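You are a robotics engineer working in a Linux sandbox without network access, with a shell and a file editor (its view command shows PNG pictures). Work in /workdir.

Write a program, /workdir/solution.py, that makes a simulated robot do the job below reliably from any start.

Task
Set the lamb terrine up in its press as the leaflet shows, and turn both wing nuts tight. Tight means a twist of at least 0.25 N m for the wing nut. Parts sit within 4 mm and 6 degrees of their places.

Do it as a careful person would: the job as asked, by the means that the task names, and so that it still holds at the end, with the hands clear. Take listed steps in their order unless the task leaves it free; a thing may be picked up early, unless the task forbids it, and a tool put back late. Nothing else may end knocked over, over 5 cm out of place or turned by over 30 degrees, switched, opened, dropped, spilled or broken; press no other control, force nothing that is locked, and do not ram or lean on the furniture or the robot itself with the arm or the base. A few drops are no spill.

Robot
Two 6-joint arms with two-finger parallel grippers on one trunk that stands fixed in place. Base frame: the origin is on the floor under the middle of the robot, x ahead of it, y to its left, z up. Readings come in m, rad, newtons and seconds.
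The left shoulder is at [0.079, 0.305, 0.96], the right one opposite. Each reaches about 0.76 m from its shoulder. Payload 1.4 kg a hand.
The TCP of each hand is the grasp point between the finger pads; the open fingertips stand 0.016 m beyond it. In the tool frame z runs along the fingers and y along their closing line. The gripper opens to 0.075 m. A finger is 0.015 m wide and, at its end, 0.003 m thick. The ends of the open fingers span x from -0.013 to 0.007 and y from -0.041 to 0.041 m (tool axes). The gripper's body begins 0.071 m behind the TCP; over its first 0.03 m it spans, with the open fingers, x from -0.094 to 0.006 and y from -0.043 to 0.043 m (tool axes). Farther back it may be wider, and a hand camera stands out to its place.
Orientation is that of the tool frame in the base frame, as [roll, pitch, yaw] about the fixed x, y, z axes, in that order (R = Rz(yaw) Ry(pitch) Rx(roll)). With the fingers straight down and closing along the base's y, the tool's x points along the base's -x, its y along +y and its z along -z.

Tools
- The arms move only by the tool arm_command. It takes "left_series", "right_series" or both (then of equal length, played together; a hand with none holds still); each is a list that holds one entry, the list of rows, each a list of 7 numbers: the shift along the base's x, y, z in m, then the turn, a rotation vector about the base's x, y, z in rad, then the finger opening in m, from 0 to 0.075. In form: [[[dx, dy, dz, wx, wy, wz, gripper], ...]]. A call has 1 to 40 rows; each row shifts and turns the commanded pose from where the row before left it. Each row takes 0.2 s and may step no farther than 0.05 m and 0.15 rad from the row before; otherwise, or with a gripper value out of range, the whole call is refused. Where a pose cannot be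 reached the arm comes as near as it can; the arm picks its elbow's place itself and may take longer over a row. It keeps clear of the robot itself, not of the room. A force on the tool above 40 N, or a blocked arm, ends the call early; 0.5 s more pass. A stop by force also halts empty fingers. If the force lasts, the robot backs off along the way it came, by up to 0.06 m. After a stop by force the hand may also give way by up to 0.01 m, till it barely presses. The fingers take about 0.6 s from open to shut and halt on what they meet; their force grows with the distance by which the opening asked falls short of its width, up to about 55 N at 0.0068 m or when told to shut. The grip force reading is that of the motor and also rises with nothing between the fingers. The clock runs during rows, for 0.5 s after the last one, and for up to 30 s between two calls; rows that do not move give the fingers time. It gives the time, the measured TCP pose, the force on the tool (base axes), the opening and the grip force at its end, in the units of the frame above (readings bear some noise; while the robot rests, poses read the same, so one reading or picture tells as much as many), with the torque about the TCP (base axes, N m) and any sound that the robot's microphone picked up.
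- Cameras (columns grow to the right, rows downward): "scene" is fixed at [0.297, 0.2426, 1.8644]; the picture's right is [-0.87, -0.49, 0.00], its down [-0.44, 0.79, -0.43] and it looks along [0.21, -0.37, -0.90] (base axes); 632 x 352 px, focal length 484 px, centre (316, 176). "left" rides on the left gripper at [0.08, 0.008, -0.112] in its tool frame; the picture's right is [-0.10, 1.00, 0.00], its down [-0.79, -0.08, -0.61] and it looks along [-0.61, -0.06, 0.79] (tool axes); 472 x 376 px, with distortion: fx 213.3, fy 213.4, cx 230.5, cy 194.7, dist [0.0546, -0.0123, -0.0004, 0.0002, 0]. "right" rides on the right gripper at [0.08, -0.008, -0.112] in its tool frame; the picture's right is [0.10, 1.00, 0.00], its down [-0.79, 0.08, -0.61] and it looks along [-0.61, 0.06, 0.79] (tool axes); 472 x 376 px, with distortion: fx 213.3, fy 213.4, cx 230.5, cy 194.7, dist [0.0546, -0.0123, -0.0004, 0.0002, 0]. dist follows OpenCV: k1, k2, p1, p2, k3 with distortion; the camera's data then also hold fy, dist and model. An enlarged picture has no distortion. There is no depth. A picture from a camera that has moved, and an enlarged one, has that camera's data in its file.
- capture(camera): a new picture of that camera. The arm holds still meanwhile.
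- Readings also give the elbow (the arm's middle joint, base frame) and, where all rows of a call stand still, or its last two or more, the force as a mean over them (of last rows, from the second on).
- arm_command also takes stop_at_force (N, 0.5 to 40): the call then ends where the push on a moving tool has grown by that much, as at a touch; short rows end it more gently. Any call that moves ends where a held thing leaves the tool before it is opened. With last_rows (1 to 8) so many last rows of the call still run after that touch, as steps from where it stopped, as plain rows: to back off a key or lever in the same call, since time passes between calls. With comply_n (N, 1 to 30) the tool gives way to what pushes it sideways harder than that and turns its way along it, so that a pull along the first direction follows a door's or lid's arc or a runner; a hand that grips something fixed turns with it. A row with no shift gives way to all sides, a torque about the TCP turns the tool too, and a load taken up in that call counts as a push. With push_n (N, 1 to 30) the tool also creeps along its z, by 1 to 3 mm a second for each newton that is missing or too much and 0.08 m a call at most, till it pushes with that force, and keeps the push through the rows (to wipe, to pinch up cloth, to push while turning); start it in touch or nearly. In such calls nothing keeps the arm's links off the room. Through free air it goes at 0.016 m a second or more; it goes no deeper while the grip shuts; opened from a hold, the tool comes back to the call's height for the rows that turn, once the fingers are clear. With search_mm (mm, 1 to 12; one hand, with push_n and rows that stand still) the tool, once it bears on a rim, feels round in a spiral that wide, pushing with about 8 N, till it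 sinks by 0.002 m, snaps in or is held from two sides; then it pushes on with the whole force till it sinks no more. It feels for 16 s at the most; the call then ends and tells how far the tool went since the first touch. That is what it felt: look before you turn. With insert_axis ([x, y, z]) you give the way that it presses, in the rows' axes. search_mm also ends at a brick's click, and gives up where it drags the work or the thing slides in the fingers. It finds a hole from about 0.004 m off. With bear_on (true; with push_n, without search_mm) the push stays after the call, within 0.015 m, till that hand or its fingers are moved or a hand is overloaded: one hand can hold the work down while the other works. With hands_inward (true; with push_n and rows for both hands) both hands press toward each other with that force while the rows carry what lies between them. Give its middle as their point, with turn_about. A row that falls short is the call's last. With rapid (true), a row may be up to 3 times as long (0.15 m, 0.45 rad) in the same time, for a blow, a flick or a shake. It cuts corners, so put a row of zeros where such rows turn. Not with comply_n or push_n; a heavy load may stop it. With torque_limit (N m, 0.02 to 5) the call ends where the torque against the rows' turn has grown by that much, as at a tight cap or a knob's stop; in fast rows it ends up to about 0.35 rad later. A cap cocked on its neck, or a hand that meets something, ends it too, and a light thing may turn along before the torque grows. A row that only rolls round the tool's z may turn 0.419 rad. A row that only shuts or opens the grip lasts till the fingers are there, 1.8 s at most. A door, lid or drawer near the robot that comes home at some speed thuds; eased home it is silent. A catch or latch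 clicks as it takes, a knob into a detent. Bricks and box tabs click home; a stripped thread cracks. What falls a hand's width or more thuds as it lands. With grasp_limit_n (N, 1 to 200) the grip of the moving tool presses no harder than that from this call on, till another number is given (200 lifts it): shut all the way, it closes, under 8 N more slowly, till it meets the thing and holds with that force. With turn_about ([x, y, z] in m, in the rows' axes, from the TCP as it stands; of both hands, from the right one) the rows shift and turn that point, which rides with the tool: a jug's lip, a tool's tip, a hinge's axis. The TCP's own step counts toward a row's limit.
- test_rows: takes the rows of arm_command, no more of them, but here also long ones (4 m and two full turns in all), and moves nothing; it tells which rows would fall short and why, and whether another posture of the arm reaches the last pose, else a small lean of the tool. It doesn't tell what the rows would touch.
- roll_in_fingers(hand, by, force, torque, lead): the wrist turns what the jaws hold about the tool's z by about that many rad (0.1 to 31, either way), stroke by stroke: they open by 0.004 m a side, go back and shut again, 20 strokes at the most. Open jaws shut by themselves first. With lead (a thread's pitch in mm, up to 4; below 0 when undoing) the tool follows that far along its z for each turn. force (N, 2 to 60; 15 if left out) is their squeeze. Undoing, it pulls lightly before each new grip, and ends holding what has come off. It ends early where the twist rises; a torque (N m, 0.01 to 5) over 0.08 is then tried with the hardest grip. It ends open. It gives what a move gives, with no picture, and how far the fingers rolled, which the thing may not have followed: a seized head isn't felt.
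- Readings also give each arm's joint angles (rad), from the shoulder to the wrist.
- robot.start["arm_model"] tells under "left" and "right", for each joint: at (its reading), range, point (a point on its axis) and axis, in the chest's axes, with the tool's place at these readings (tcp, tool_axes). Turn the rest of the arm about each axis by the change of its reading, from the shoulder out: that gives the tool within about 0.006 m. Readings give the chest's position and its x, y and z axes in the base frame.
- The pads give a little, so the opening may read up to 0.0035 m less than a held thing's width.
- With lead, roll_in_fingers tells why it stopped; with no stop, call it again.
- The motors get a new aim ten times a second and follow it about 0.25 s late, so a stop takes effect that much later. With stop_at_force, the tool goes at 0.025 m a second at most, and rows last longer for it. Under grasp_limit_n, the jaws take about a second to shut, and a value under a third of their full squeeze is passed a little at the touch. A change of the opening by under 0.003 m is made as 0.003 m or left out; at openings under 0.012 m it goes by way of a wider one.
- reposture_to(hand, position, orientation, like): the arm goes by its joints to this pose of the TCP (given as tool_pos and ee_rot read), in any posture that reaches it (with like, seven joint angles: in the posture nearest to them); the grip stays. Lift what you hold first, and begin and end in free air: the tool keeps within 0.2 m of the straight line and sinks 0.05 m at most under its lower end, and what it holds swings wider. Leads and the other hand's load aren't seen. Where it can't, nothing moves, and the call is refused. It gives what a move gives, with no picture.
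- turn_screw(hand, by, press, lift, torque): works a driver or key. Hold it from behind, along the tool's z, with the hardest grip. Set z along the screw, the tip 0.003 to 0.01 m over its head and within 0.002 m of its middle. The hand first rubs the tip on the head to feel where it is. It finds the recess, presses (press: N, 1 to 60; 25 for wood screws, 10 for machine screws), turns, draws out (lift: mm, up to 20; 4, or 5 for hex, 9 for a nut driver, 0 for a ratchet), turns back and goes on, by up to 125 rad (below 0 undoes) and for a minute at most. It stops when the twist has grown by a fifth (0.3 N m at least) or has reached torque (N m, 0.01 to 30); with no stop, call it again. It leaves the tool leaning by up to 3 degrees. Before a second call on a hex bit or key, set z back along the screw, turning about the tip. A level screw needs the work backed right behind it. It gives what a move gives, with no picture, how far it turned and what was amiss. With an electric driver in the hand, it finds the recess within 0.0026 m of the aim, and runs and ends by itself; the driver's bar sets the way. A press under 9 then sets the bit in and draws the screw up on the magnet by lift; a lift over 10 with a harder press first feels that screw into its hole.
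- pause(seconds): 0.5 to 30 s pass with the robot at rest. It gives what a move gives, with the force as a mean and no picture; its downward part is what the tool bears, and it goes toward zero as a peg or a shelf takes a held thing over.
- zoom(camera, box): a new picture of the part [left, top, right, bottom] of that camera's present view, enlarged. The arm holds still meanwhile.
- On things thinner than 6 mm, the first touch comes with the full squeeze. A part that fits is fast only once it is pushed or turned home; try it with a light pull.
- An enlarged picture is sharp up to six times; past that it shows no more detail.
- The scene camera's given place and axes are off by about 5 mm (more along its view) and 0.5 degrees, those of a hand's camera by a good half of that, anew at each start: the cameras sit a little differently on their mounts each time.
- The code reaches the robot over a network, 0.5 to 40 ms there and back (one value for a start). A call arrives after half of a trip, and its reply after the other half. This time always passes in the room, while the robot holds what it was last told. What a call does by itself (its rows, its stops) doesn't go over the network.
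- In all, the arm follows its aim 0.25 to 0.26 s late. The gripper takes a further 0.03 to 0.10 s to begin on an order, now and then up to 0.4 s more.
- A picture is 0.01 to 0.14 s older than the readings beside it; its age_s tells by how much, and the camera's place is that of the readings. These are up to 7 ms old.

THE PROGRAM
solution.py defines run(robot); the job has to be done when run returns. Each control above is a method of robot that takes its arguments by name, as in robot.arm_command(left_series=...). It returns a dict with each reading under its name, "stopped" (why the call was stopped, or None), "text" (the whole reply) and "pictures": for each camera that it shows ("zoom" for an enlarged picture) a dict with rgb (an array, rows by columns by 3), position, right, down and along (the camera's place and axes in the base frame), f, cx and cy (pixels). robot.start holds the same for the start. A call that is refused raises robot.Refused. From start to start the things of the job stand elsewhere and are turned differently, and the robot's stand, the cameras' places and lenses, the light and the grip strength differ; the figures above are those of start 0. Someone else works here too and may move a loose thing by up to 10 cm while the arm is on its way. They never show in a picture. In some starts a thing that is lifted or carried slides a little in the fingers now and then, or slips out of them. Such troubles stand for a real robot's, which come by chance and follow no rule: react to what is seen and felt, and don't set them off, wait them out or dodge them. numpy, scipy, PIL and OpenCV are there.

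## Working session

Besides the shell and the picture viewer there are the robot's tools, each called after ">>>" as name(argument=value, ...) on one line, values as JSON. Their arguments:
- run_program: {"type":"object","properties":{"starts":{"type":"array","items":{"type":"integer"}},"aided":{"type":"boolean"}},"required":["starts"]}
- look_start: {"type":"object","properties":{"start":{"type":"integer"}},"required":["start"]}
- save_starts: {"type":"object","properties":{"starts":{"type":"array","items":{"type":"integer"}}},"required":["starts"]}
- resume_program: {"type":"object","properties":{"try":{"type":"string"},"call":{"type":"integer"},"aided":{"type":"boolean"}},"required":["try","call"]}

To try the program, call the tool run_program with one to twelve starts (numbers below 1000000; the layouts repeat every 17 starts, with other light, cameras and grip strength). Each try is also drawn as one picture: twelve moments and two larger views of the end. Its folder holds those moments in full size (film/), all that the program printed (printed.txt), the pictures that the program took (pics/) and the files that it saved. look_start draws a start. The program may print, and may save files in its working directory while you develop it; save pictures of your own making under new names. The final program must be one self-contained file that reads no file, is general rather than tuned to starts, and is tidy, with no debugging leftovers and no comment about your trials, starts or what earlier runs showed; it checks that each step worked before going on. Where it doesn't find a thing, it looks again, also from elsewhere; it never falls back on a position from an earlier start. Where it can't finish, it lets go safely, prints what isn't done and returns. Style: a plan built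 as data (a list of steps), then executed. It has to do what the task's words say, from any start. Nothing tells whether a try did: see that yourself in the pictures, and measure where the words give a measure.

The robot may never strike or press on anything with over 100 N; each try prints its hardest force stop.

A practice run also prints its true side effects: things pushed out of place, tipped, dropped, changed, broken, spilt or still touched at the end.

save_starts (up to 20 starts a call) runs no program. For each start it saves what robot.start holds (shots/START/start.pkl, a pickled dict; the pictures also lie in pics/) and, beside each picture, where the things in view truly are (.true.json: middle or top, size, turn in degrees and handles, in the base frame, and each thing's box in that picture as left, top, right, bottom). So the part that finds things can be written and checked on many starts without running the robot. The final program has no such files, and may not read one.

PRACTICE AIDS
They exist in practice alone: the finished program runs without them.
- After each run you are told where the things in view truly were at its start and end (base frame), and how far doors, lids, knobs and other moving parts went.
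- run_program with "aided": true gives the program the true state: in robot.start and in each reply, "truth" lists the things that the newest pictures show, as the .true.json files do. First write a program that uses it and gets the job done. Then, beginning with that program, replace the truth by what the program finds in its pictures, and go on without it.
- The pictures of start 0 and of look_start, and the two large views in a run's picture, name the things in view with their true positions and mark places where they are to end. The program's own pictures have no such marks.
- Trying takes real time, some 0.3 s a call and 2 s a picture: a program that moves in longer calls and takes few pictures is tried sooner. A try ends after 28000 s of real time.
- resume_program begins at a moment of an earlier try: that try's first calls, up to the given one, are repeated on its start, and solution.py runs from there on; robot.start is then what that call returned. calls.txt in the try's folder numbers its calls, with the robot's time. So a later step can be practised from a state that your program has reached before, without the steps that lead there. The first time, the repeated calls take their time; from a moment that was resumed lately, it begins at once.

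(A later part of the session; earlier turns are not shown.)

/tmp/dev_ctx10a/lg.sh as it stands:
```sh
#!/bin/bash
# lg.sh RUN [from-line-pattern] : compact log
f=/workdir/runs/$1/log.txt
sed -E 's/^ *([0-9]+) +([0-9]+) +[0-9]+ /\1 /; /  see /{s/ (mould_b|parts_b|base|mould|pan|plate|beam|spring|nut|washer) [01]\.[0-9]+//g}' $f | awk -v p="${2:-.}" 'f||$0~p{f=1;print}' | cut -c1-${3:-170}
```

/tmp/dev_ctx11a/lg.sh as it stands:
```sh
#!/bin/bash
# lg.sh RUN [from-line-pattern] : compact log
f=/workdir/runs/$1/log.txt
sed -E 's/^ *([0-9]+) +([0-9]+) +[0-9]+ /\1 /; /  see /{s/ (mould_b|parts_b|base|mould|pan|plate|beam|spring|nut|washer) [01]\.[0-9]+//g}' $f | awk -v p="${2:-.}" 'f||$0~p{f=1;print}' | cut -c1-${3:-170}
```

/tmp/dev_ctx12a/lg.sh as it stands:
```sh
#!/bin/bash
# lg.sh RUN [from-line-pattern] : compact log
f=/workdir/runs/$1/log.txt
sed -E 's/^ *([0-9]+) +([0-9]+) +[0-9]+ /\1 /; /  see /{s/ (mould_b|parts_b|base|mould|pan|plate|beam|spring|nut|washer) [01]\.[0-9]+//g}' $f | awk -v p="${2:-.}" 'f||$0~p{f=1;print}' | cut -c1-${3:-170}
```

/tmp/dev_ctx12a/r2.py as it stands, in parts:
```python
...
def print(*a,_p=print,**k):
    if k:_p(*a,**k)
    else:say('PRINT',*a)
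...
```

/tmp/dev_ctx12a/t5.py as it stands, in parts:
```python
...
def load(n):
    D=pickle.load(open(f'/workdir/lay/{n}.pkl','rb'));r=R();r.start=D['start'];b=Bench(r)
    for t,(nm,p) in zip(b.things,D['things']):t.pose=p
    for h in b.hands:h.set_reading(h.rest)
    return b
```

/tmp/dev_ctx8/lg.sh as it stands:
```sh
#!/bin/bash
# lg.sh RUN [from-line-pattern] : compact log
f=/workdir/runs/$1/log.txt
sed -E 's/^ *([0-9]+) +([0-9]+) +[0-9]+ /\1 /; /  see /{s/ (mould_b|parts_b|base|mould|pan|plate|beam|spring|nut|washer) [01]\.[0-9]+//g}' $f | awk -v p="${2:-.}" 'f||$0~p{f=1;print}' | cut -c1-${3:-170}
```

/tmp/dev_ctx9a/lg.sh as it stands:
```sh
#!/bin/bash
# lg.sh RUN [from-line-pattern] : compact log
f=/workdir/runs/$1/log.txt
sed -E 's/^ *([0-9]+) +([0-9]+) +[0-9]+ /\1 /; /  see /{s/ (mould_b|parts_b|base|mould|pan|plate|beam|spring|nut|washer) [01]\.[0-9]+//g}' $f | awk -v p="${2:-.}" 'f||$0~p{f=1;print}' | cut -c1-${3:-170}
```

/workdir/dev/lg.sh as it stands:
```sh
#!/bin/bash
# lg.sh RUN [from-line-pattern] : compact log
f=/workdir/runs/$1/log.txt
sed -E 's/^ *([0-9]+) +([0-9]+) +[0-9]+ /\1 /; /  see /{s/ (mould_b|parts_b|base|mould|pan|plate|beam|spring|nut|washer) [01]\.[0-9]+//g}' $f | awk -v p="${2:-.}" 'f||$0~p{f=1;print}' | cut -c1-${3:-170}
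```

```bash
cd /workdir/dev; sed -n 1,330p j_skills.py
```

```text
# ---------------------------------------------------------------- taking and putting

LOOKS = pinches([ORIGIN], 0, WIDE_OPEN, range(-50, 51, 10), [-0.05], lean_cost=0.15)
LOOKS += pinches([ORIGIN], 0, WIDE_OPEN, range(-60, 61, 20), [-0.14], cost=3.0)
HEADINGS = np.array([turned(UP * yaw * DEG) for yaw in range(0, 180, 15)])


def visit(bench, point, earlier, across=None):
    """Brings a hand's camera near to a point, away from earlier eyes and well out of a plane. Returns that camera."""
    station = Station(bench.hands, None, LOOKS, pose(point), [(STILL, STILL)], bench.obstacles(), symmetries=HEADINGS)
    eyes = (station.tools @ bench.hands[0].camera.pose)[..., :3, 3]
    rays = point + (eyes - point)[..., None, :] * np.linspace(0.15, 1, 24)[:, None]
    for shape, place in bench.solids():
        station.prices += 0.6 * (shape.distance(apply(inverse(place), rays), 0.01).min(-1) < 0.006)
    for eye in earlier:
        station.prices += np.exp(-(np.linalg.norm(eyes - eye, axis=-1) / 0.12) ** 2)
    if across is not None:
        station.prices -= 3 * np.minimum(np.abs(unit(eyes - point) @ across), 0.75)
    best = station.best()
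    if best is None:
        raise Trouble("no camera can be brought near")
    hand = bench.hands[best[0]]
    bench.bring(hand, station.choice(*best)[0], WIDE_OPEN)
    return hand.camera


def confirm(bench, thing, camera, afresh=False):
    """Looks at a loose thing, and round about if it isn't as believed. Returns its support."""
    support = bench.look(camera, thing)
    enough = SEEN if thing.kind.ragged and not afresh else FOUND
    for half, wanted in ((0.02, 1.0 if afresh else enough), (0.11, enough)):
        if support < wanted:
            view = bench.enlarge(camera, thing.centre()[None], half + thing.shape.size / 2)
            if bench.seek(thing, view, camera, area_round(thing.centre(), half), max(FOUND, support + 0.03)):
                support = bench.look(camera, thing)
    return support


def inspect(bench, thing):
    """Looks closely at a loose thing, from other sides if need be. A ragged one is where two views cross."""
    eyes, first, plane, best = [], None, None, (FOUND, None)
    for _ in range(3 + thing.kind.ragged):
        camera = visit(bench, thing.centre(), eyes, plane)
        eyes.append(camera.place()[:3, 3])
        support = confirm(bench, thing, camera, True)
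        if support < FOUND:
            continue
        sight = eyes[-1], unit(thing.centre() - eyes[-1]), thing.place()[:3, 2]
        crossed = crossing(thing, first, sight) if first else None
        if support >= best[0] or crossed is not None:
            best = support, thing.place() if crossed is None else crossed
        if crossed is not None or not thing.kind.ragged:
            break
        first, plane = sight, unit(np.cross(*sight[1:]))
    if best[1] is None:
        bench.phantoms.append((thing.name, thing.pose))
        thing.pose = None
        raise Trouble(f"the {thing.name} isn't where it was")
    if thing.kind.ragged:
        thing.set(best[1], spread_of(1.5, 3), camera)
    bench.lay(thing)
    thing.inspected = True


def crossing(thing, *sights):
    """The pose of a round thing from two sights, each an eye, a ray and the axis as it seemed; None if they disagree.

    A sight tells well in which plane with its ray the axis lies, and roughly at which angle, but not to which side."""
    eyes, rays, axes = map(np.array, zip(*sights))
    lengths = np.linalg.lstsq(rays.T * [1, -1], eyes[1] - eyes[0], rcond=None)[0]
    points = eyes + rays * lengths[:, None]
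    trials = unit(thing.belief.random.normal(size=(40000, 3)))
    angles, seemed = np.arccos(np.abs(trials @ rays.T)), np.arccos(np.abs(np.sum(axes * rays, 1)))
    misses = np.sum((trials @ np.cross(rays, axes).T / (2.5 * DEG)) ** 2 + ((angles - seemed) / (14 * DEG)) ** 2, 1)
    if misses.min() > 8 or np.linalg.norm(points[1] - points[0]) > 0.008:
        return None
    axis = trials[misses.argmin()]
    return pose(points[1], align(UP, axis * np.sign(axis[2]))) @ pose(-thing.shape.middle)


def look_over(bench):
    """Finds every thing, and makes sure of those that have shown only from afar or seem to offer no grasp."""
    bench.survey()
    for thing in bench.things[2:]:
        if thing.merit < SURE or thing.kind.small and not (thing.seat or thing.inspected or can_take(bench, thing)):
            inspect(bench, thing)


def watch(bench, thing, places=(), slack=0.3):
    """Looks at a held thing together with the places that it is to go to, end by end unless it is small.

    The ends of a long thing are out of the hand camera's sight, but the scene camera sees them."""
    hand, hull = thing.hand, thing.shape.hull
    if not hand.holds(thing.grasp.width):
        raise Trouble(f"the {thing.name} has left the fingers")
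    ends = [hull] if thing.kind.small else [np.r_[hull[side * hull[:, 0] > 0], [(side * 0.7 * hull[:, 0].max(), 0, 0)]]
                                            for side in (1, -1)]
    for shift, wanted in ((slack, FOUND), (5, SEEN)):
        thing.loosen(spread_of((shift, 0.1, shift), shift * np.array([0.7, 2.4, 0.7])), thing.grasp.point)
        if thing.kind.long:
            bench.look(bench.scene, thing)
        supports = [] if thing.kind.small or shift < 1 and places else [bench.look(hand.camera, thing)]
        supports += [bench.look(hand.camera, thing, np.vstack([apply(place, end) for place in (thing.place(), *places)]))
                     for end in ends if places or thing.kind.small]
        if np.mean(supports) >= wanted:
            return
    raise Trouble(f"the {thing.name} doesn't show in the fingers")


def take(bench, thing, goal):
    """Picks a thing up so that it can go on toward the goal. Returns the next station on its way."""
    thing.inspected = False
    for _ in range(4):
        if thing.kind.small and not thing.inspected:
            inspect(bench, thing)
        hand, grasp, tool, onward = route(bench, thing, goal)
        planned = thing.place()
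        hold = inverse(planned) @ tool
        bench.bring(hand, backed(tool, HOVER), grasp.opening)
        if confirm(bench, thing, hand.camera) < SEEN:
            raise Trouble(f"the {thing.name} isn't where it was")
        moved = np.linalg.norm(difference(thing.place(), planned) * [1, 1, 1, 0.04, 0.04, 0.04]) > 0.012
        if not moved and (thing.inspected or not thing.kind.ragged) and Station(
                [hand], None, [grasp.moved(hold)], thing.place(), TAKING, bench.obstacles([thing]), symmetries=STILL[None]).best():
            break
    else:
        raise Trouble(f"no grasp on the {thing.name} stays free")
    for distance in (0.016, 0):
        bench.slide({hand: backed(thing.place() @ hold, distance)})
        bench.look(hand.camera, thing, None if thing.kind.small else apply(thing.place(), grasp.point + 0.05 * STAR))
        bench.settle({hand: backed(thing.place() @ hold, distance)}, (0.7 if thing.kind.small else 1.2) * MM + distance / 20)
    bench.set_fingers({hand: 0})
    for _ in range(2 * thing.kind.small):
        if hand.holds(grasp.width):
            break
        # The fingers have passed over the thing, or caught on what is under it.
        lying, hold = thing.place(), inverse(thing.place()) @ backed(hand.place(), np.sign(hand.gap - grasp.width) * 1.8 * MM)
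        bench.set_fingers({hand: grasp.opening})
        thing.loosen(spread_of((1, 1, 0.2), (1, 1, 3)))
        if bench.look(hand.camera, thing) < SEEN or apart(thing.kind, thing.place(), lying) > 0.004:
            break
        bench.settle({hand: thing.place() @ hold}, 0.4 * MM)
        bench.set_fingers({hand: 0})
    if not hand.holds(grasp.width):
        thing.loosen(spread_of(4, 10))
        raise Trouble(f"the fingers missed the {thing.name}")
    thing.grip(hand, grasp)
    hand.load = thing.kind.load
    lift(bench, thing)
    watch(bench, thing, slack=1.0)
    return onward


def lift(bench, thing):
    """Raises a held thing clear of what it lies on, or squarely off the posts that it is on."""
    hand, base, place = thing.hand, bench.base.place(), thing.place()
    change = np.r_[UP * HOVER, ORIGIN]
    if clearance(thing.shape, place[None], [(POSTS, base)])[0] < 0:
        up = base[:3, 2]
        change = np.r_[up * (POST_TOP + 0.03 - apply(inverse(base), thing.centre())[2]),
                       turn_vector(align(place[:3, 2] * np.sign(place[2, 2]), up)) * (abs(place[2, 2]) > 0.9)]
    hand.trim = np.zeros(6)
    bench.slide({hand: nudged(hand.place(), change, thing.centre())}, 0.008)


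def let_go(bench, hand):
    """Opens the fingers and draws them back."""
    thing, tool = hand.held, hand.place()
    bench.set_fingers({hand: thing.grasp.opening})
    thing.release()
    thing.loosen(spread_of(1.5, 6 if thing.kind.small else 2))
    bench.slide({hand: backed(tool, HOVER)})


def landing(bench, thing, spot):
    """The station at which a thing can be put down as it is held."""
    kind = thing.kind
    return Station([thing.hand], kind, [thing.hold()], lifted(spot, 0.003), TAKING, bench.obstacles(), kind.skews,
                   kind.rocks if spot[2, 2] > 0.9 else ())


def set_down(bench, thing, spot):
    """Puts the held thing down at a free place."""
    hand, station = thing.hand, landing(bench, thing, spot)
    if not station.best():
        raise Trouble(f"the {thing.name} can't be put down as it is held")
    tool, symmetry = station.choice(0, 0)
    place = tool @ thing.pose

    def goal(rise):
        return {hand: lifted(lowered(thing.shape, place, bench.floors()), rise) @ inverse(thing.pose)}

    bench.travel(hand, goal(HOVER)[hand])
    bench.settle(goal(HOVER), 3 * MM, 2)
    watch(bench, thing, slack=1.5)
    bench.slide(goal(0.006))
    bench.settle(goal(0.006), 1.5 * MM, 2)
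    bench.slide(goal(-0.002), 0.003)
    bench.bear([hand], -0.1)
    let_go(bench, hand)
    thing.pose = shifted(spot @ symmetry, (thing.centre() - apply(spot, thing.shape.middle)) * [1, 1, 0])
    if confirm(bench, thing, hand.camera) < SEEN:
        raise Trouble(f"the {thing.name} didn't stay where it was put")
    bench.lay(thing)


def fetch(bench, thing, goal):
    """Takes a thing, with set-downs if need be, so that it can be put at the station that goal() gives."""
    for _ in range(5):
        station = goal()
        onward = take(bench, thing, station)
        if onward is station:
            return
        set_down(bench, thing, onward.place)
    raise Trouble(f"the {thing.name} can't be got into the right grasp")


def park(bench, thing, spot):
    fetch(bench, thing, lambda: station_at(bench, thing, spot, bench.obstacles([thing]), True))
    set_down(bench, thing, spot)


def put_aside(bench, thing):
    """Puts the held thing down at the best place that suits its grasp."""
    lift(bench, thing)
    watch(bench, thing, slack=3)
    spot = next((place for _, place, _ in spots(bench, thing, []) if landing(bench, thing, place).best()), None)
    if spot is None:
        raise Trouble(f"there is no room for the {thing.name}")
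    set_down(bench, thing, spot)


def free(bench, hand):
    """Lets a hand put down what it has, or give up what it has lost, and draws it back."""
    thing = hand.held
    if thing:
        bench.set_fingers({hand: 0})
        with contextlib.suppress(Trouble):
            if hand.gap > EMPTY:
                put_aside(bench, thing)
    if hand.held:
        if hand.gap > EMPTY:
            with contextlib.suppress(Trouble):
                bench.slide({hand: lowered(thing.shape, thing.place(), bench.solids()) @ inverse(thing.pose)}, 0.005)
        thing.release()
        thing.loosen(spread_of(3, 4))
        thing.merit, thing.inspected, thing.pose = 0.0, False, thing.pose if hand.gap > EMPTY else None
    hand.load = 0.0
    if hand.opening < hand.gap + MM:
        bench.set_fingers({hand: min(hand.gap + 0.014, WIDE_OPEN)})
    if bench.room(hand, hand.place()[None], bench.solids(), 0.012)[0] < 0.012:
        bench.slide({hand: backed(hand.place(), HOVER)})


def swing(path):
    """The base's pose and the share of its weight that the hands bear, for each row of a carry along a path.

    The arms yield so far under the base that they count as blocked if they stand still, so a carry is a single call."""
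    start, top_a, top_b, site = path[[0, 1, -2, -1]]
    across = int(np.clip(np.linalg.norm(difference(top_b, top_a)[:3]) / 0.018, 6, 14))
    stages = [(start, 0, 0), (lifted(start, 0.01), 1, 5), (top_a, 1, 4), (top_b, 1, across), (lifted(site, 0.02), 1, 4),
              (lifted(site, -0.014), 1, 8), (lifted(site, -0.004), 0, 4)]
    rows = []
    for (a, share_a, _), (b, share_b, count) in zip(stages, stages[1:]):
        for time in np.arange(1, count + 1) / count:
            eased = time * time * (3 - 2 * time) if b is top_b else time
            rows.append((nudged(a, difference(b, a) * eased), share_a + (share_b - share_a) * time))
    return map(np.array, zip(*rows))


def carry_base(bench, carry):
    """The hands take the base by its posts and bring it along a planned path."""
    base = bench.base
    if carry is None or clearance(base.shape, carry[0][-1:], bench.solids([base, *bench.boards]))[0] < 0.003:
        raise Trouble("the way for the base isn't clear")
    path, holds = carry

    def tools(distance):
        return {hand: backed(base.place() @ hold, distance) for hand, hold in holds.items()}

    bench.set_fingers(dict.fromkeys(holds, 0.045))
    for hand in holds:
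        bench.travel(hand, tools(HOVER)[hand])
        if confirm(bench, base, hand.camera) < SEEN or apart(base.kind, base.place(), path[0]) > 0.015:
            raise Trouble("the base isn't where it was")
    bench.slide(tools(0))
    for hand in holds:
        bench.look(hand.camera, base, hand.place()[:3, 3] + 0.07 * STAR)
    bench.settle(tools(0), 1.2 * MM)
    bench.set_fingers(dict.fromkeys(holds, 0))
    if not all(hand.holds(0.008) for hand in holds):
        raise Trouble("the fingers missed a post")
    path[0] = base.place()
    holds = {hand: inverse(path[0]) @ hand.place() for hand in holds}
    places, shares = swing(path)
    series = {}
    for hand, hold in holds.items():
        hand.load = base.kind.load
        series[hand] = hand.exact(places @ hold)
        hand.load, hand.trim = 0.0, np.zeros(6)
    bench.send(series, shares[:, None] * base.kind.load)
    bench.bear(list(holds), 0.0)
    reached, meant = np.array([[hand.place()[:3, 3] for hand in holds], [(path[-1] @ hold)[:3, 3] for hold in holds.values()]])
    swerve = turn_vector(align(meant[0] - meant[1], reached[0] - reached[1])) if len(holds) > 1 else ORIGIN
    base.set(nudged(path[-1], np.r_[np.mean(reached - meant, 0), swerve] * [1, 1, 0, 0, 0, 1]), spread_of((6, 4, 2), (1, 2.5, 2)))
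    bench.set_fingers(dict.fromkeys(holds, 0.045))
    bench.slide({hand: backed(hand.place(), HOVER) for hand in holds})
    if min([confirm(bench, base, hand.camera) for hand in holds]) < SEEN:
        raise Trouble("the base isn't where it was put")
    bench.lay(base)


def stands_ready(bench):
    """Whether the base stands firmly where every part can be put into it."""
    place = bench.base.place()
    return (tilt_of(place) < 4.5 * DEG and footing(bench, place[None])[0, 4:].min() > 0.006
            and within_reach(bench, place))


def place_base(bench):
    """Makes room for the base within reach of the arms, and carries it there."""
    plan = choose_site(bench)
    while plan is None and abs(bench.base.centre()[1]) > 0.04:
        before = abs(bench.base.centre()[1])
        carry_base(bench, plan_shove(bench))
        if abs(bench.base.centre()[1]) > before - 0.015:
            raise Trouble("the base doesn't follow the hand")
        plan = choose_site(bench)
    if plan is None:
        raise Trouble("there is no site for the base within reach")
```

```bash
cd /workdir/dev; sed -n 330,576p j_skills.py; cat k_nuts.py l_main.py
```

```text
        raise Trouble("there is no site for the base within reach")
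    site, moves = plan
    for thing, spot in moves:
        park(bench, thing, spot)
    look_over(bench)
    carry_base(bench, plan_carry(bench, site))
    look_over(bench)
    if not stands_ready(bench):
        raise Trouble("the base doesn't stand well")


# ---------------------------------------------------------------- building the press

SITS = 0.004
# The parts that have play in their guides, each with the part that guides it.
STACKED = {"pan": None, "mould": "pan", "plate": "mould"}
# How far the arm is told past what a part bears on, and with what weight (kg) it presses a part that it rubs.
PRESS, RUBBING = 0.006, 0.22
# A part that is this far to one side has gone down beside its guides.
ASTRAY = 0.008


def seat_of(bench, thing, side):
    """Where a part belongs, given where the part under it has come to sit."""
    seat = seat_place(bench.base.place(), thing.name, side)
    under = STACKED.get(thing.name)
    if under is None:
        return seat
    own = inverse(seat) @ bench.named(under)[0].place()
    return seat @ flat_pose(*own[:2, 3], 0, wrap(yaw_of(own), np.pi))


def in_seat(bench, thing, side):
    """A part's pose in the frame of its seat, and the symmetry that is taken out of it."""
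    own = inverse(seat_of(bench, thing, side)) @ thing.place() @ thing.kind.symmetries
    nearest = np.trace(own, axis1=1, axis2=2).argmax()
    return own[nearest], thing.kind.symmetries[nearest]


def misfit(bench, thing, side):
    """How far a part is from its seat, with a degree of turn or tilt counted as 0.7 mm (less for a small part)."""
    own = in_seat(bench, thing, side)[0]
    middle = apply(own, thing.shape.middle) - thing.shape.middle
    angle = tilt_of(own) / 3 if thing.kind.small else max(abs(yaw_of(own)), 2 * tilt_of(own))
    return max(np.linalg.norm(middle[:2]), abs(middle[2]), angle / DEG * 0.7 * MM)


def rest_in_seat(bench, thing, side, spread):
    """Takes a part to lie level in its seat; only those in loose guides keep their own way to one side."""
    own, symmetry = in_seat(bench, thing, side)
    aside = np.r_[own[:2, 3], 0, yaw_of(own)] * (1 if thing.name in STACKED else [0, 0, 0, 1])
    thing.set(seat_of(bench, thing, side) @ flat_pose(*aside) @ inverse(symmetry), spread, bench.base)


class Approach:
    """A held part on its way down into its seat."""

    def __init__(self, bench, thing, side):
        self.bench, self.thing, self.side, self.hand, self.entry = bench, thing, side, thing.hand, SEATS[thing.name].entry
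        station = seat_station([self.hand], thing, [thing.hold()], seat_of(bench, thing, side), bench.obstacles())
        if not station.best():
            raise Trouble(f"the {thing.name} can't be put in as it is held")
        # The error is how far a touch has shown the part to be believed off, in the frame of its seat.
        self.symmetry, self.error = station.choice(0, 0)[1], ORIGIN

    def seat(self):
        return seat_of(self.bench, self.thing, self.side) @ pose(self.error)

    def place(self, rise, x=0.0, y=0.0, twist=0.0):
        return self.seat() @ flat_pose(x, y, rise, twist) @ self.symmetry

    def tool(self, *offsets):
        return self.place(*offsets) @ inverse(self.thing.pose)

    def goal(self, *offsets):
        return {self.hand: self.tool(*offsets)}

    def offsets(self):
        """The part's height over its seat, and its shifts and its twist to the side."""
        own = inverse(self.seat()) @ self.thing.place() @ inverse(self.symmetry)
        return own[2, 3], np.r_[own[:2, 3], yaw_of(own)]

    def is_in(self, depth):
        """Whether the part is below this height and not beside its guides."""
        height, aside = self.offsets()
        return height < depth and np.linalg.norm(aside[:2]) < ASTRAY

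    def line_up(self):
        """Brings the part over its seat, and makes sure of where the press is."""
        bench, hand = self.bench, self.hand
        bench.travel(hand, self.tool(self.entry + 0.025))
        bench.settle(self.goal(self.entry + 0.025), 3 * MM, 2)
        bench.base.loosen(spread_of(0.3, 0.1))
        for doubt in (1, 3):
            hand.loosen(doubt)
            if bench.look(hand.camera, bench.base) >= FOUND:
                break
        else:
            if not bench.seated() and confirm(bench, bench.base, hand.camera) < SEEN:
                raise Trouble("the base isn't where it was")
        watch(bench, self.thing, slack=1.5)

    def aim(self):
        """Lowers the part until it is just over its guides, looking and correcting on the way."""
        self.error, self.hand.trim = ORIGIN, self.hand.trim * (self.thing.kind.load > 0.15)
        height, aside = self.offsets()
        if height < self.entry + 0.005:
            self.bench.slide(self.goal(self.entry + 0.01, *aside), 0.005)
        for rise, tolerance in ((0.012, 1.5 * MM), (0.005, 0.9 * MM)):
            self.bench.slide(self.goal(self.entry + rise), 0.005)
            watch(self.bench, self.thing, [self.place(self.entry - 0.006)])
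            self.bench.settle(self.goal(self.entry + rise), tolerance)
        if self.thing.kind.small and not self.thing.kind.ragged:
            self.touch()

    def touch(self):
        """Sets the part on the end of its post, off to one side. The height tells the error along the line of sight."""
        sight = unit(self.seat()[:3, :3].T @ (self.hand.camera.place()[:3, 3] - self.thing.centre()))
        across = unit(np.cross(UP, sight))
        self.bench.slide(self.goal(self.entry + 0.005, *0.004 * across[:2]), 0.005)
        self.bench.slide(self.goal(self.entry - PRESS, *0.004 * across[:2]), 0.003)
        excess = self.offsets()[0] - self.entry
        if excess > -0.0007:
            self.error = excess * np.r_[sight[:2] / max(sight[2], 0.45), 1]
        self.bench.slide(self.goal(self.entry + 0.005), 0.005)
        self.bench.settle(self.goal(self.entry + 0.004), 0.9 * MM)

    def step(self, tools, press=0.0):
        """Plays a row for each of these tool poses, pressing down with this weight (kg). Returns the part's offsets."""
        hand = self.hand
        stopped = self.bench.send({hand: hand.exact(np.array(tools))}, hand.load - press)
        if stopped:
            raise Trouble(f"the {self.thing.name} is stuck: {stopped}")
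        return self.offsets()

    def steer(self, wanted, gain):
        """Trims the aim by a share of what the part is off these shifts and this twist."""
        hand, (height, aside) = self.hand, self.offsets()
        miss = hand.exact(self.tool(height, *wanted)) - hand.exact(self.tool(height, *aside))
        hand.trim = np.clip(hand.trim + gain * miss, -0.07, 0.07)

    def feel_in(self, depth):
        """Lowers the part to this height in small steps, and rubs it in wherever it bears on a rim."""
        told = height = self.offsets()[0]
        centre, trim = np.zeros(3), self.hand.trim
        while height > depth:
            told -= 0.0013
            if told > height - PRESS:
                height = self.step([self.tool(told, *centre)])[0]
                self.steer(centre, 0.5)
                continue
            self.hand.trim = trim
            level = self.step([self.tool(height - 0.002, *centre)] * 3, RUBBING)[0]
            if level > depth and not self.rub(level, centre) or not self.is_in(np.inf):
                return
            height, centre = self.offsets()
            told, self.hand.trim = height - PRESS / 2, trim

    def rub(self, level, centre):
        """Strokes the part to and fro over a rim, in turning directions and ever farther. Returns whether it has sunk.

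        The part drags behind its aim, which therefore leads it by as much as the strokes have fallen short."""
        random = self.bench.belief.random
        angle, lead, last = random.uniform(0, 2 * np.pi), 0.006, centre
        for radius in np.linspace(0.002, 0.0045, 26):
            angle += np.pi + random.normal(0.3, 0.3)
            twist = 0 if self.thing.kind.small else random.normal() * 0.6 / self.thing.shape.size
            way = np.array([np.cos(angle), np.sin(angle), twist])
            aims = np.linspace(last, centre + (radius + lead) * way, 6)[1:]
            height, aside = self.step([self.tool(level - 0.002, *aim) for aim in aims], RUBBING)
            if height < level - 0.0019:
                return True
            lead, last = np.clip(lead + 0.4 * (radius - (aside - centre)[:2] @ way[:2]), 0, 0.009), aims[-1]
            self.steer(centre + radius * way, 0.25)
        return False

    def slide_down(self, depth, hops):
        """Lowers the part along its guides; where it catches, it is lifted a little and set down a little otherwise."""
        height, aside = self.offsets()
        told, self.hand.trim = height - PRESS / 2, self.hand.trim * (self.thing.kind.load > 0.15)
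        while height > depth:
            told -= 0.004
            if told > height - 2 * PRESS:
                height = self.step([self.tool(told, *aside)])[0]
                continue
            if not hops:
                return False
            told, hops = height - PRESS, hops - 1
            jog = self.bench.belief.random.normal(size=6) * spread_of((2.2, 2.2, 0), 0.1 / self.thing.shape.size)
            height, aside = self.step([nudged(self.tool(rise, *aside), jog, self.thing.centre())
                                       for rise in [height + 0.005] * 3 + [height - 0.002, told]])
        return True

    def draw_in(self):
        """Draws a part that has play in its guides toward the middle of the base."""
        middle = np.r_[np.clip(apply(inverse(self.seat()), self.bench.base.place()[:3, 3])[:2], -MM, MM), 0]
        for _ in range(8):
            if np.linalg.norm((self.offsets()[1] - middle)[:2]) < 0.7 * MM:
                break
            self.steer(middle, 0.7)
            self.step([self.tool(-0.002, *middle)] * 2)


def insert(bench, thing, side):
    """Lowers the held part into its seat and lets it go there."""
    way = Approach(bench, thing, side)
    guided = SEATS[thing.name].guided

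    def goes_in():
        way.aim()
        way.feel_in(guided)
        watch(bench, thing, [thing.place()], 0.8)
        return way.is_in(guided + (0.002 if way.entry > 0.01 else 0.0005))

    way.line_up()
    if not (any(goes_in() for _ in range(4)) and way.slide_down(0.009, 25) and way.is_in(0.01)):
        raise Trouble(f"the {thing.name} doesn't go in")
    way.slide_down(0.002, 3)
    if thing.name in STACKED:
        way.draw_in()
    bench.bear([way.hand], -0.1)
    let_go(bench, way.hand)
    if thing.kind.small:
        rest_in_seat(bench, thing, side, spread_of(1, 2))
    if confirm(bench, thing, way.hand.camera) < SEEN or misfit(bench, thing, side) > SITS:
        raise Trouble(f"the {thing.name} doesn't sit in its place")
    take_as_seated(bench, thing, side)


def take_as_seated(bench, thing, side):
    rest_in_seat(bench, thing, side, spread_of((0.6, 0.6, 0.4), 0.025 / thing.shape.size))
    thing.seat = (side,)


def put_in(bench, name, side):
    """Fetches a part and puts it into the press, unless one has come to sit there already."""
    seat = seat_place(bench.base.place(), name, side)
    loose = [thing for thing in bench.named(name) if not thing.seat]
    for thing in loose:
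        if misfit(bench, thing, side) < 2 * SITS:
            inspect(bench, thing)
            if misfit(bench, thing, side) < 0.7 * SITS:
                return take_as_seated(bench, thing, side)
    thing = min(loose, key=lambda thing: (not can_take(bench, thing), side * seat[:3, 0] @ -thing.centre()))
    fetch(bench, thing, lambda: seat_station(bench.hands, thing, thing.kind.grasps, seat_of(bench, thing, side),
                                             bench.obstacles([thing])))
    (start_nut if name == "nut" else insert)(bench, thing, side)
# ---------------------------------------------------------------- the wing nuts

# The thread's pitch, and how far a nut goes down on it until it meets its washer.
PITCH, THREAD = 1.25 * MM, 0.0078
TWIST = 0.45
WING_GRIPS = pinches([UP * 0.014], 0.043, 0.066, range(-30, 31, 10), [0.011], X_AXIS, lean_cost=0.05)


def height_of(nut):
    """How far a nut stands over its washer, going by the angle that it has been wound down."""
    return THREAD - PITCH * nut.wound / (2 * np.pi)


def on_post(bench, nut):
    """The pose that a nut has on its post."""
    seat = seat_place(bench.base.place(), "nut", *nut.seat)
    return seat @ flat_pose(0, 0, max(height_of(nut), -MM), yaw_of(inverse(seat) @ nut.place()))


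def screwed(place, angle):
    """The pose of a nut after it has been turned down its thread by this angle."""
    return place @ flat_pose(0, 0, -PITCH * angle / (2 * np.pi), -angle)


def wind(bench, hand, place, hold, angle, step, **options):
    """Moves a hand along with a nut that turns from this place. Returns whether the torque has stopped it."""
    angles = np.linspace(0, angle, int(abs(angle) / step) + 2)[1:]
    tools = np.array([screwed(place, turned_by) @ hold for turned_by in angles])
    stopped = bench.send({hand: hand.exact(tools)}, **options)
    if stopped and "torque" not in stopped:
        raise Trouble(f"a turn was stopped: {stopped}")
    return bool(stopped)


def look_at_nut(bench, nut, camera):
    """Finds the heading of a nut that is on its post."""
    expected = on_post(bench, nut)
    for doubt, wanted in ((1, FOUND), (3, SEEN)):
        nut.set(expected, spread_of((0.2, 0.2, 0.7 * doubt), (0.7, 0.7, 5 * doubt)), bench.base)
        if bench.look(camera, nut, nut.centre() + 0.035 * STAR) >= wanted:
            return
        camera.hand.loosen(2)
    view = bench.enlarge(camera, nut.centre() + 0.035 * STAR, 0.006)
    for heading in HEADINGS[1:]:
        nut.set(expected @ heading, spread_of((0.2, 0.2, 1), (0.7, 0.7, 8)), bench.base)
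        if bench.observe(view, camera, [nut]).get(nut, 0.0) >= FOUND:
            return
    raise Trouble("the nut doesn't show on its post")


def start_nut(bench, nut, side):
    """Sets the held nut on its post and turns it until a light pull shows that the thread has it."""
    hand = nut.hand
    for _ in range(5):
        way = Approach(bench, nut, side)
        way.line_up()
        way.aim()
        way.feel_in(SEATS["nut"].guided)
        if way.is_in(way.entry + 0.001):
            bench.bear([hand], -0.3)
            wind(bench, hand, nut.place(), inverse(nut.pose), np.pi, 0.08, torque_limit=TWIST)
            height = way.offsets()[0]
            bench.bear([hand], 0.7)
            if way.offsets()[0] < height + 0.004:
                nut.seat, nut.wound = (side,), np.pi
                bench.bear([hand], 0.0)
                let_go(bench, hand)
                return look_at_nut(bench, nut, hand.camera)
        hand.load = nut.kind.load
        lift(bench, nut)
    raise Trouble("the thread doesn't take the nut")


def turn_nut(bench, nut, strokes):
    """Turns a nut by so many half turns at most. Returns whether it has withstood the twist without going on."""
    station = seat_station(bench.hands, nut, WING_GRIPS, seat_place(bench.base.place(), "nut", *nut.seat),
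                           bench.obstacles([nut]))
    if not station.best():
        raise Trouble("no hand can turn the nut")
    hand, grip = bench.hands[station.best()[0]], WING_GRIPS[station.best()[1]]
    sweep = station.choice(*station.best())[1] @ turned(UP * -np.pi / 2)

    def swept(place):
        """How far a pose of the nut is turned back from the middle of the wrist's sweep."""
        return yaw_of(inverse(bench.base.place() @ sweep) @ place)

    def wrist():
        return swept(hand.place() @ inverse(grip.tool))

    def nut_near(angle):
        """Of the nut's two like poses, the one that is nearer to this angle of the sweep."""
        place = on_post(bench, nut)
        return place @ turned(UP * np.pi * round((angle - swept(place)) / np.pi))

    bench.bring(hand, backed(nut_near(0.12) @ grip.tool, HOVER), grip.opening)
    bench.look(hand.camera, bench.base)
    look_at_nut(bench, nut, hand.camera)
    bench.slide({hand: nut_near(wrist()) @ grip.tool})
    for _ in range(strokes):
        back = swept(nut_near(0.12)) - wrist()
        if abs(back) > 0.3:
            wind(bench, hand, screwed(nut_near(0.12), back), grip.tool, -back, 0.14)
            bench.recover_aim(hand, 1.5 * FRICTION)
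        look_at_nut(bench, nut, hand.camera)
        place = nut_near(wrist())
        bench.settle({hand: place @ grip.tool}, 1.5 * MM, 3)
        bench.set_fingers({hand: 0})
        if not hand.holds(grip.width):
            raise Trouble("the fingers missed the nut's wings")
        try:
            stopped = wind(bench, hand, place, grip.tool, max(swept(place) + np.pi / 2, 0.4), 0.1, torque_limit=TWIST)
        finally:
            angle = swept(place) - wrist()
            nut.pose, nut.wound = screwed(place, angle), nut.wound + angle
        bench.bear([hand], 0.0)
        bench.set_fingers({hand: grip.opening})
        if stopped:
            break
    bench.slide({hand: backed(hand.place(), HOVER)})
    return stopped and angle < 0.5


def run_down(bench):
    """Winds each nut down to a turn or so over its washer."""
    for nut in bench.named("nut"):
        strokes = int(2 * height_of(nut) / PITCH) - 1
        if strokes > 0:
            turn_nut(bench, nut, strokes)
    bench.finished.add(run_down)


def tighten(bench):
    """Gives the nuts half a turn each, the higher one first, so that the beam stays level, until neither goes on."""
    for _ in range(12):
        if all([turn_nut(bench, nut, 1) for nut in sorted(bench.named("nut"), key=height_of, reverse=True)]):
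            return bench.finished.add(tighten)
# ---------------------------------------------------------------- the job

def seat_step(what, name, side=0):
    return Step(what, functools.partial(put_in, name=name, side=side),
                lambda bench: any(thing.seat == (side,) for thing in bench.named(name)))


Step = collections.namedtuple("Step", "what do done")
PLAN = [
    Step("stand the base within reach", place_base, lambda bench: bench.seated() or stands_ready(bench)),
    seat_step("set the drip pan on the base", "pan"),
    seat_step("set the mould in the pan", "mould"),
    seat_step("lay the pressing plate on the terrine", "plate"),
    seat_step("lay the beam over the posts", "beam"),
    seat_step("put the first spring on", "spring", 1),
    seat_step("put the second spring on", "spring", -1),
    seat_step("put the first washer on", "washer", 1),
    seat_step("put the second washer on", "washer", -1),
    seat_step("start the first wing nut", "nut", 1),
    seat_step("start the second wing nut", "nut", -1),
    Step("run the wing nuts down", run_down, lambda bench: run_down in bench.finished),
    Step("turn both wing nuts tight", tighten, lambda bench: tighten in bench.finished),
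]
ATTEMPTS = 8


def attempt(bench, step, failures):
    """Tries a step once. Returns whether it is done.

    After a failure the hands are freed and the table is looked over; after two, the hands keep narrower margins."""
    for hand in bench.hands:
        hand.daring = failures > 1
    try:
        if failures or step is PLAN[0]:
            for hand in bench.hands:
                free(bench, hand)
            look_over(bench)
        if not step.done(bench):
            step.do(bench)
        return step.done(bench)
    except (Trouble, bench.robot.Refused) as trouble:
        print(f"{step.what}: {trouble}")
        return False


def run(robot):
    bench = Bench(robot)
    for number, step in enumerate(PLAN):
        if not any(attempt(bench, step, failures) for failures in range(ATTEMPTS)):
            print("Not done: " + "; ".join(left.what for left in PLAN[number:]))
            break
    for hand in bench.hands:
        with contextlib.suppress(Trouble, robot.Refused):
            free(bench, hand)
            bench.retire(hand)
```

```bash
cd /workdir/runs/027_start60; ls film; sed -n 136,146p calls.txt; cat printed.txt | tail -20; python - <<'E'
import pickle,numpy as np
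np.set_printoptions(precision=3,suppress=True,linewidth=200)
M=pickle.load(open('moves.pkl','rb'))
for m in M:
    if m['n']>=138:print(m['n'],m['h'],'aim',m['aim'],'q',m['q'],'gap %.1f'%(m['gap']*1e3),m['f'],m['rows'])
E
```

```text
00_0s.png
01_13s.png
02_51s.png
03_82s.png
04_98s.png
05_113s.png
06_127s.png
07_141s.png
08_151s.png
09_179s.png
10_204s.png
11_222s.png
136 211.7 s arm_command
137 212.6 s arm_command
138 213.6 s arm_command
139 214.9 s arm_command
140 217.6 s arm_command
141 218.6 s arm_command
142 220.7 s arm_command
143 222.3 s arm_command
144 222.3 s zoom
145 222.4 s zoom
138 left aim [-0.134  1.133 -0.496 -1.87  -0.081 -0.042] q [-0.133  1.134 -0.498 -1.864 -0.079 -0.04 ] gap 45.1 [0.0, 0.2, -0.7] 2
138 right aim [ 0.423  1.286 -0.666 -2.09  -0.099  0.017] q [ 0.423  1.287 -0.669 -2.085 -0.1    0.014] gap 45.5 [-1.4, 0.2, -0.8] 2
139 left aim [-0.134  1.133 -0.496 -1.87  -0.081 -0.042] q [-0.133  1.134 -0.498 -1.864 -0.079 -0.041] gap 7.3 [-2.9, 1.2, 1.0] 2
139 right aim [ 0.423  1.286 -0.666 -2.09  -0.099  0.017] q [ 0.423  1.287 -0.669 -2.085 -0.105  0.014] gap 7.3 [0.7, -0.6, -0.5] 2
140 left aim [-0.132  0.875 -0.677 -1.778 -0.078 -0.047] q [-0.132  0.875 -0.677 -1.778 -0.078 -0.047] gap 0.0 [-0.9, -0.3, 0.8] 39
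140 right aim [ 0.412  1.181 -0.676 -1.732 -0.123  0.019] q [ 0.412  1.181 -0.676 -1.732 -0.123  0.019] gap 7.0 [-13.1, -7.3, -2.1] 39
141 left aim [-0.132  0.875 -0.677 -1.778 -0.078 -0.047] q [-0.132  0.876 -0.677 -1.779 -0.079 -0.047] gap 0.0 [-5.1, 1.2, 0.8] 2
141 right aim [ 0.412  1.181 -0.676 -1.732 -0.123  0.019] q [ 0.412  1.181 -0.676 -1.733 -0.124  0.017] gap 7.0 [-3.4, -2.7, -1.2] 2
142 left aim [-0.132  0.875 -0.677 -1.778 -0.078 -0.047] q [-0.131  0.875 -0.677 -1.778 -0.08  -0.047] gap 45.1 [-1.9, 0.8, 0.0] 2
142 right aim [ 0.412  1.181 -0.676 -1.732 -0.123  0.019] q [ 0.417  1.178 -0.682 -1.791 -0.122  0.065] gap 44.8 [0.4, -0.5, -0.3] 2
143 left aim [-0.127  0.671 -0.324 -1.927 -0.084 -0.047] q [-0.131  0.694 -0.326 -1.923 -0.08  -0.048] gap 45.1 [4.5, -0.4, 1.5] 5
143 right aim [ 0.424  0.976 -0.337 -1.933 -0.129  0.062] q [ 0.432  0.98  -0.368 -1.997 -0.128  0.116] gap 44.8 [4.3, 1.4, 0.0] 5
```

View /workdir/runs/027_start60/film.png

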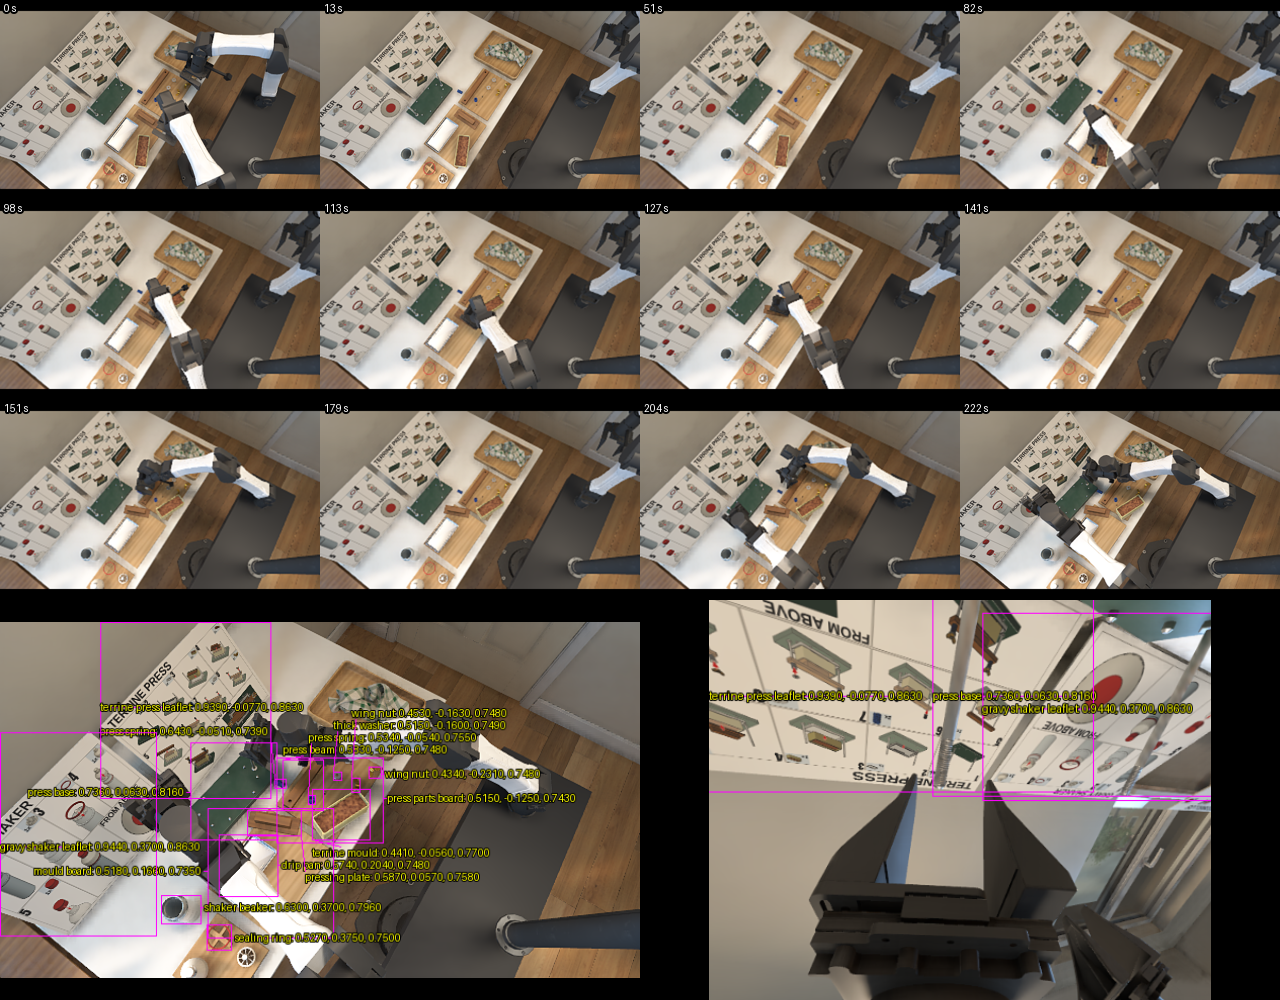

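```bash
cd /workdir/dev; ./lg.sh ../runs/027_start64 "" 230 | awk '$1>=590 && $1<=660' | head -60
```

```text
591   see 146 right f1293 z2.2 *washer 0.95(7 -2 1|1/0)
591   misfit washer 0.9
591 STATE 9 call 591
591 STEP start the first wing nut 0
591   misfit nut 369.0
591   misfit nut 440.8
591 take nut
591 inspect nut
594   see 147 right f1292 z1.6 *nut 0.83(9 0 -0|89/90)
595 route nut
595    -> right lean 49 w43 [361 -75 756 t131 y180] to [356 -121 740 t0 y0]
597 RESYNC right [  12.  -15.   55.  -84.  -45. -142.] moved [0. 0. 0. 0. 0. 0.] REFUSED
598 RESYNC right [  12.  -15.   55.  -84.  -45. -142.] moved [0. 0. 0. 0. 0. 0.] REFUSED
599 RESYNC right [  13.  -14.   55.  -84.  -45. -142.] moved [0. 0. 0. 0. 0. 0.] REFUSED
600 RESYNC right [  13.  -14.   55.  -84.  -45. -142.] moved [0. 0. 0. 0. 0. 0.] REFUSED
601 RESYNC right [  13.  -14.   55.  -84.  -45. -142.] moved [0. 0. 0. 0. 0. 0.] REFUSED
601 PRINT start the first wing nut: the arm doesn't get to where it is sent
601 STATE 10 call 601
601 STEP start the first wing nut 1
601 free left
602 free right
616   see 148 scene f1632 z6.7
616   see 149 scene f1632 z4.1
616   misfit nut 369.1
616   misfit nut 440.7
616 take nut
616 inspect nut
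620   see 150 right f1295 z1.2 *nut 0.81(10 0 -0|89/90)
621 route nut
621    -> right lean 49 w43 [362 -74 756 t131 y180] to [357 -121 740 t0 y0]
624 RESYNC right [  17.  -11.   56.  -85.  -50. -172.] moved [-1. -1.  3. -1. -1.  0.] 
626 RESYNC right [  18.  -10.   52.  -81.  -50. -165.] moved [-0.  0.  0. -1.  0.  1.] 
628 RESYNC right [  18.  -10.   52.  -83.  -49. -163.] moved [0. 0. 0. 0. 0. 0.] 
630 RESYNC right [  18.  -10.   52.  -83.  -49. -163.] moved [0. 0. 0. 0. 0. 0.] 
632 RESYNC right [  18.  -10.   52.  -83.  -49. -163.] moved [0. 0. 0. 0. 0. 0.] 
632 PRINT start the first wing nut: the arm doesn't get to where it is sent
632 STATE 11 call 632
632 STEP start the first wing nut 2
632 free left
633 free right
647   see 151 scene f1632 z3.5
647   see 152 scene f1632 z3.1
647   misfit nut 369.1
647   misfit nut 440.6
647 take nut
647 inspect nut
651   see 153 right f1291 z1.1 *nut 0.81(10 0 -0|89/90)
652 route nut
652    -> right lean 49 w43 [362 -74 756 t131 y180] to [357 -121 740 t0 y0]
654 RESYNC right [  21.  -16.   68. -112.  -75. -242.] moved [0. 0. 0. 0. 0. 0.] REFUSED
655 RESYNC right [  21.  -16.   68. -112.  -75. -242.] moved [0. 0. 0. 0. 0. 0.] REFUSED
656 RESYNC right [  21.  -16.   67. -112.  -75. -242.] moved [0. 0. 0. 0. 0. 0.] REFUSED
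657 RESYNC right [  21.  -16.   67. -112.  -75. -242.] moved [0. 0. 0. 0. 0. 0.] REFUSED
658 RESYNC right [  21.  -16.   67. -112.  -75. -242.] moved [0. 0. 0. 0. 0. 0.] REFUSED
658 PRINT start the first wing nut: the arm doesn't get to where it is sent
658 STATE 12 call 658
658 STEP start the first wing nut 3
658 free left
659 free right
```

```bash
cd /workdir/dev; ./lg.sh ../runs/027_start61 "" 200 | awk '$1>=566 && $1<=580' | head -30; echo; ./lg.sh ../runs/027_start0 "" 200 | grep -E "STEP|PRINT|carry_base|-> site|STOPPED|base" | head -50
```

```text
576   slide_down True 19 38.7(-1,2) 29.6(0,-1) 29.5(1,-1) 29.2(1,-1) 29.1(1,-1) 31.8(3,1) 30.4(2,1) 26.9(2,-0) 25.3(2,0) 25.2(2,-1) 24.2(3,-0) 21.8(2,-0) 18.7(3,-0) 18.2(2,-1) 16.4(2,-2) 16.6(2,-2) 16
576 PRINT put the second spring on: row 1 steps farther than a row can; nothing moved
576 STATE 8 call 576
576 STEP put the second spring on 2
576 free left
577 free right
578   shut [17.2]
578 put_aside spring
580   see 147 right f878 z1.2 *spring 0.54(0 -1 4|175/177)
580 set_down spring [375 76 868 t0 y89]

0 STEP stand the base within reach 0
51 carry_base
54   see 13 right f329 z4.7 *base 0.76(9 1 0|0/0)
56   see 14 right f302 z0.7 *base 0.79(8 1 0|0/0)
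63   see 15 right f303 z2.2 *base 0.72(13 1 1|0/0)
63    -> site [456 -47 740 t0 y94] [('mould', '[450 -273 740 t0 y90]'), ('plate', '[450 139 740 t0 y0]'), ('nut', '[525 -283 747 t90 y180]')]
76 STOPPED stopped in row 9 (right hand): the held thing left the tool; the commanded pose is now the measured one
76 PRINT stand the base within reach: a move was stopped: stopped in row 9 (right hand): the held thing left the tool; the commanded pose is now the measured one
76 STEP stand the base within reach 1
100 carry_base
103   see 24 right f344 z1.2 *base 0.82(13 1 -0|0/0)
105   see 25 right f318 z2.0 *base 0.86(13 1 -0|0/0)
112   see 26 right f322 z1.8 *base 0.32(22 3 0|2/0)
114 PRINT stand the base within reach: the base isn't where it was put
114 STEP stand the base within reach 2
130    -> site [457 -46 740 t0 y94] [('mould', '[452 -272 740 t0 y90]'), ('plate', '[452 140 740 t0 y0]'), ('nut', '[527 -282 747 t90 y180]')]
223 carry_base
226   see 51 left f372 z1.4 *base 0.79(15 1 0|0/0)
228   see 52 right f370 z2.1 *base 0.70(16 1 0|0/0)
230   see 53 left f320 z0.9 *base 0.90(16 1 0|0/0)
231   see 54 right f311 z1.7 *base 0.90(16 1 0|0/0)
241   see 55 left f346 z1.5 *base 0.79(16 -0 0|0/0)
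242   see 56 right f362 z2.2 *base 0.45(15 1 0|0/0)
259 PRINT stand the base within reach: the base doesn't stand well
259 STEP stand the base within reach 3
274    -> site [449 33 740 t0 y90] [('plate', '[714 -298 730 t0 y0]')]
314 carry_base
317   see 69 left f320 z2.4 *base 0.57(15 1 0|0/0)
319   see 70 right f322 z3.0 *base 0.48(15 1 0|0/0)
322   see 71 right f304 z3.0 *base 0.72(14 3 -0|0/0)
324   see 72 left f354 z2.6 *base 0.45(14 3 -1|0/0)
325   see 73 right f332 z2.4 *base 0.86(14 3 -1|0/0)
335   see 74 left f307 z2.5 *base 0.51(14 3 2|2/3)
336   see 75 right f310 z2.5 *base 0.67(15 3 1|2/3)
351 STEP set the drip pan on the base 0
368   see 82 left f221 z3.0 *base 0.51(15 3 0|2/3)
390 STEP set the mould in the pan 0
407 STOPPED stopped in row 5 (right hand): the held thing left the tool; the commanded pose is now the measured one
407 PRINT set the mould in the pan: a move was stopped: stopped in row 5 (right hand): the held thing left the tool; the commanded pose is now the measured one
407 STEP set the mould in the pan 1
449   see 103 right f231 z2.2 *base 0.54(15 3 0|2/3)
473 STEP lay the pressing plate on the terrine 0
493   see 116 right f224 z2.5 *base 0.57(14 3 -0|3/3)
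525 STEP lay the beam over the posts 0
539   see 130 right f302 z1.1 *base 0.76(14 3 -0|3/3)
581 STEP put the first spring on 0
606   see 150 right f294 z2.9 *base 0.65(15 3 -1|3/3)
634 STEP put the second spring on 0
660   see 163 right f364 z3.5 *base 0.62(15 3 -1|3/3)
694 STEP put the first washer on 0
```

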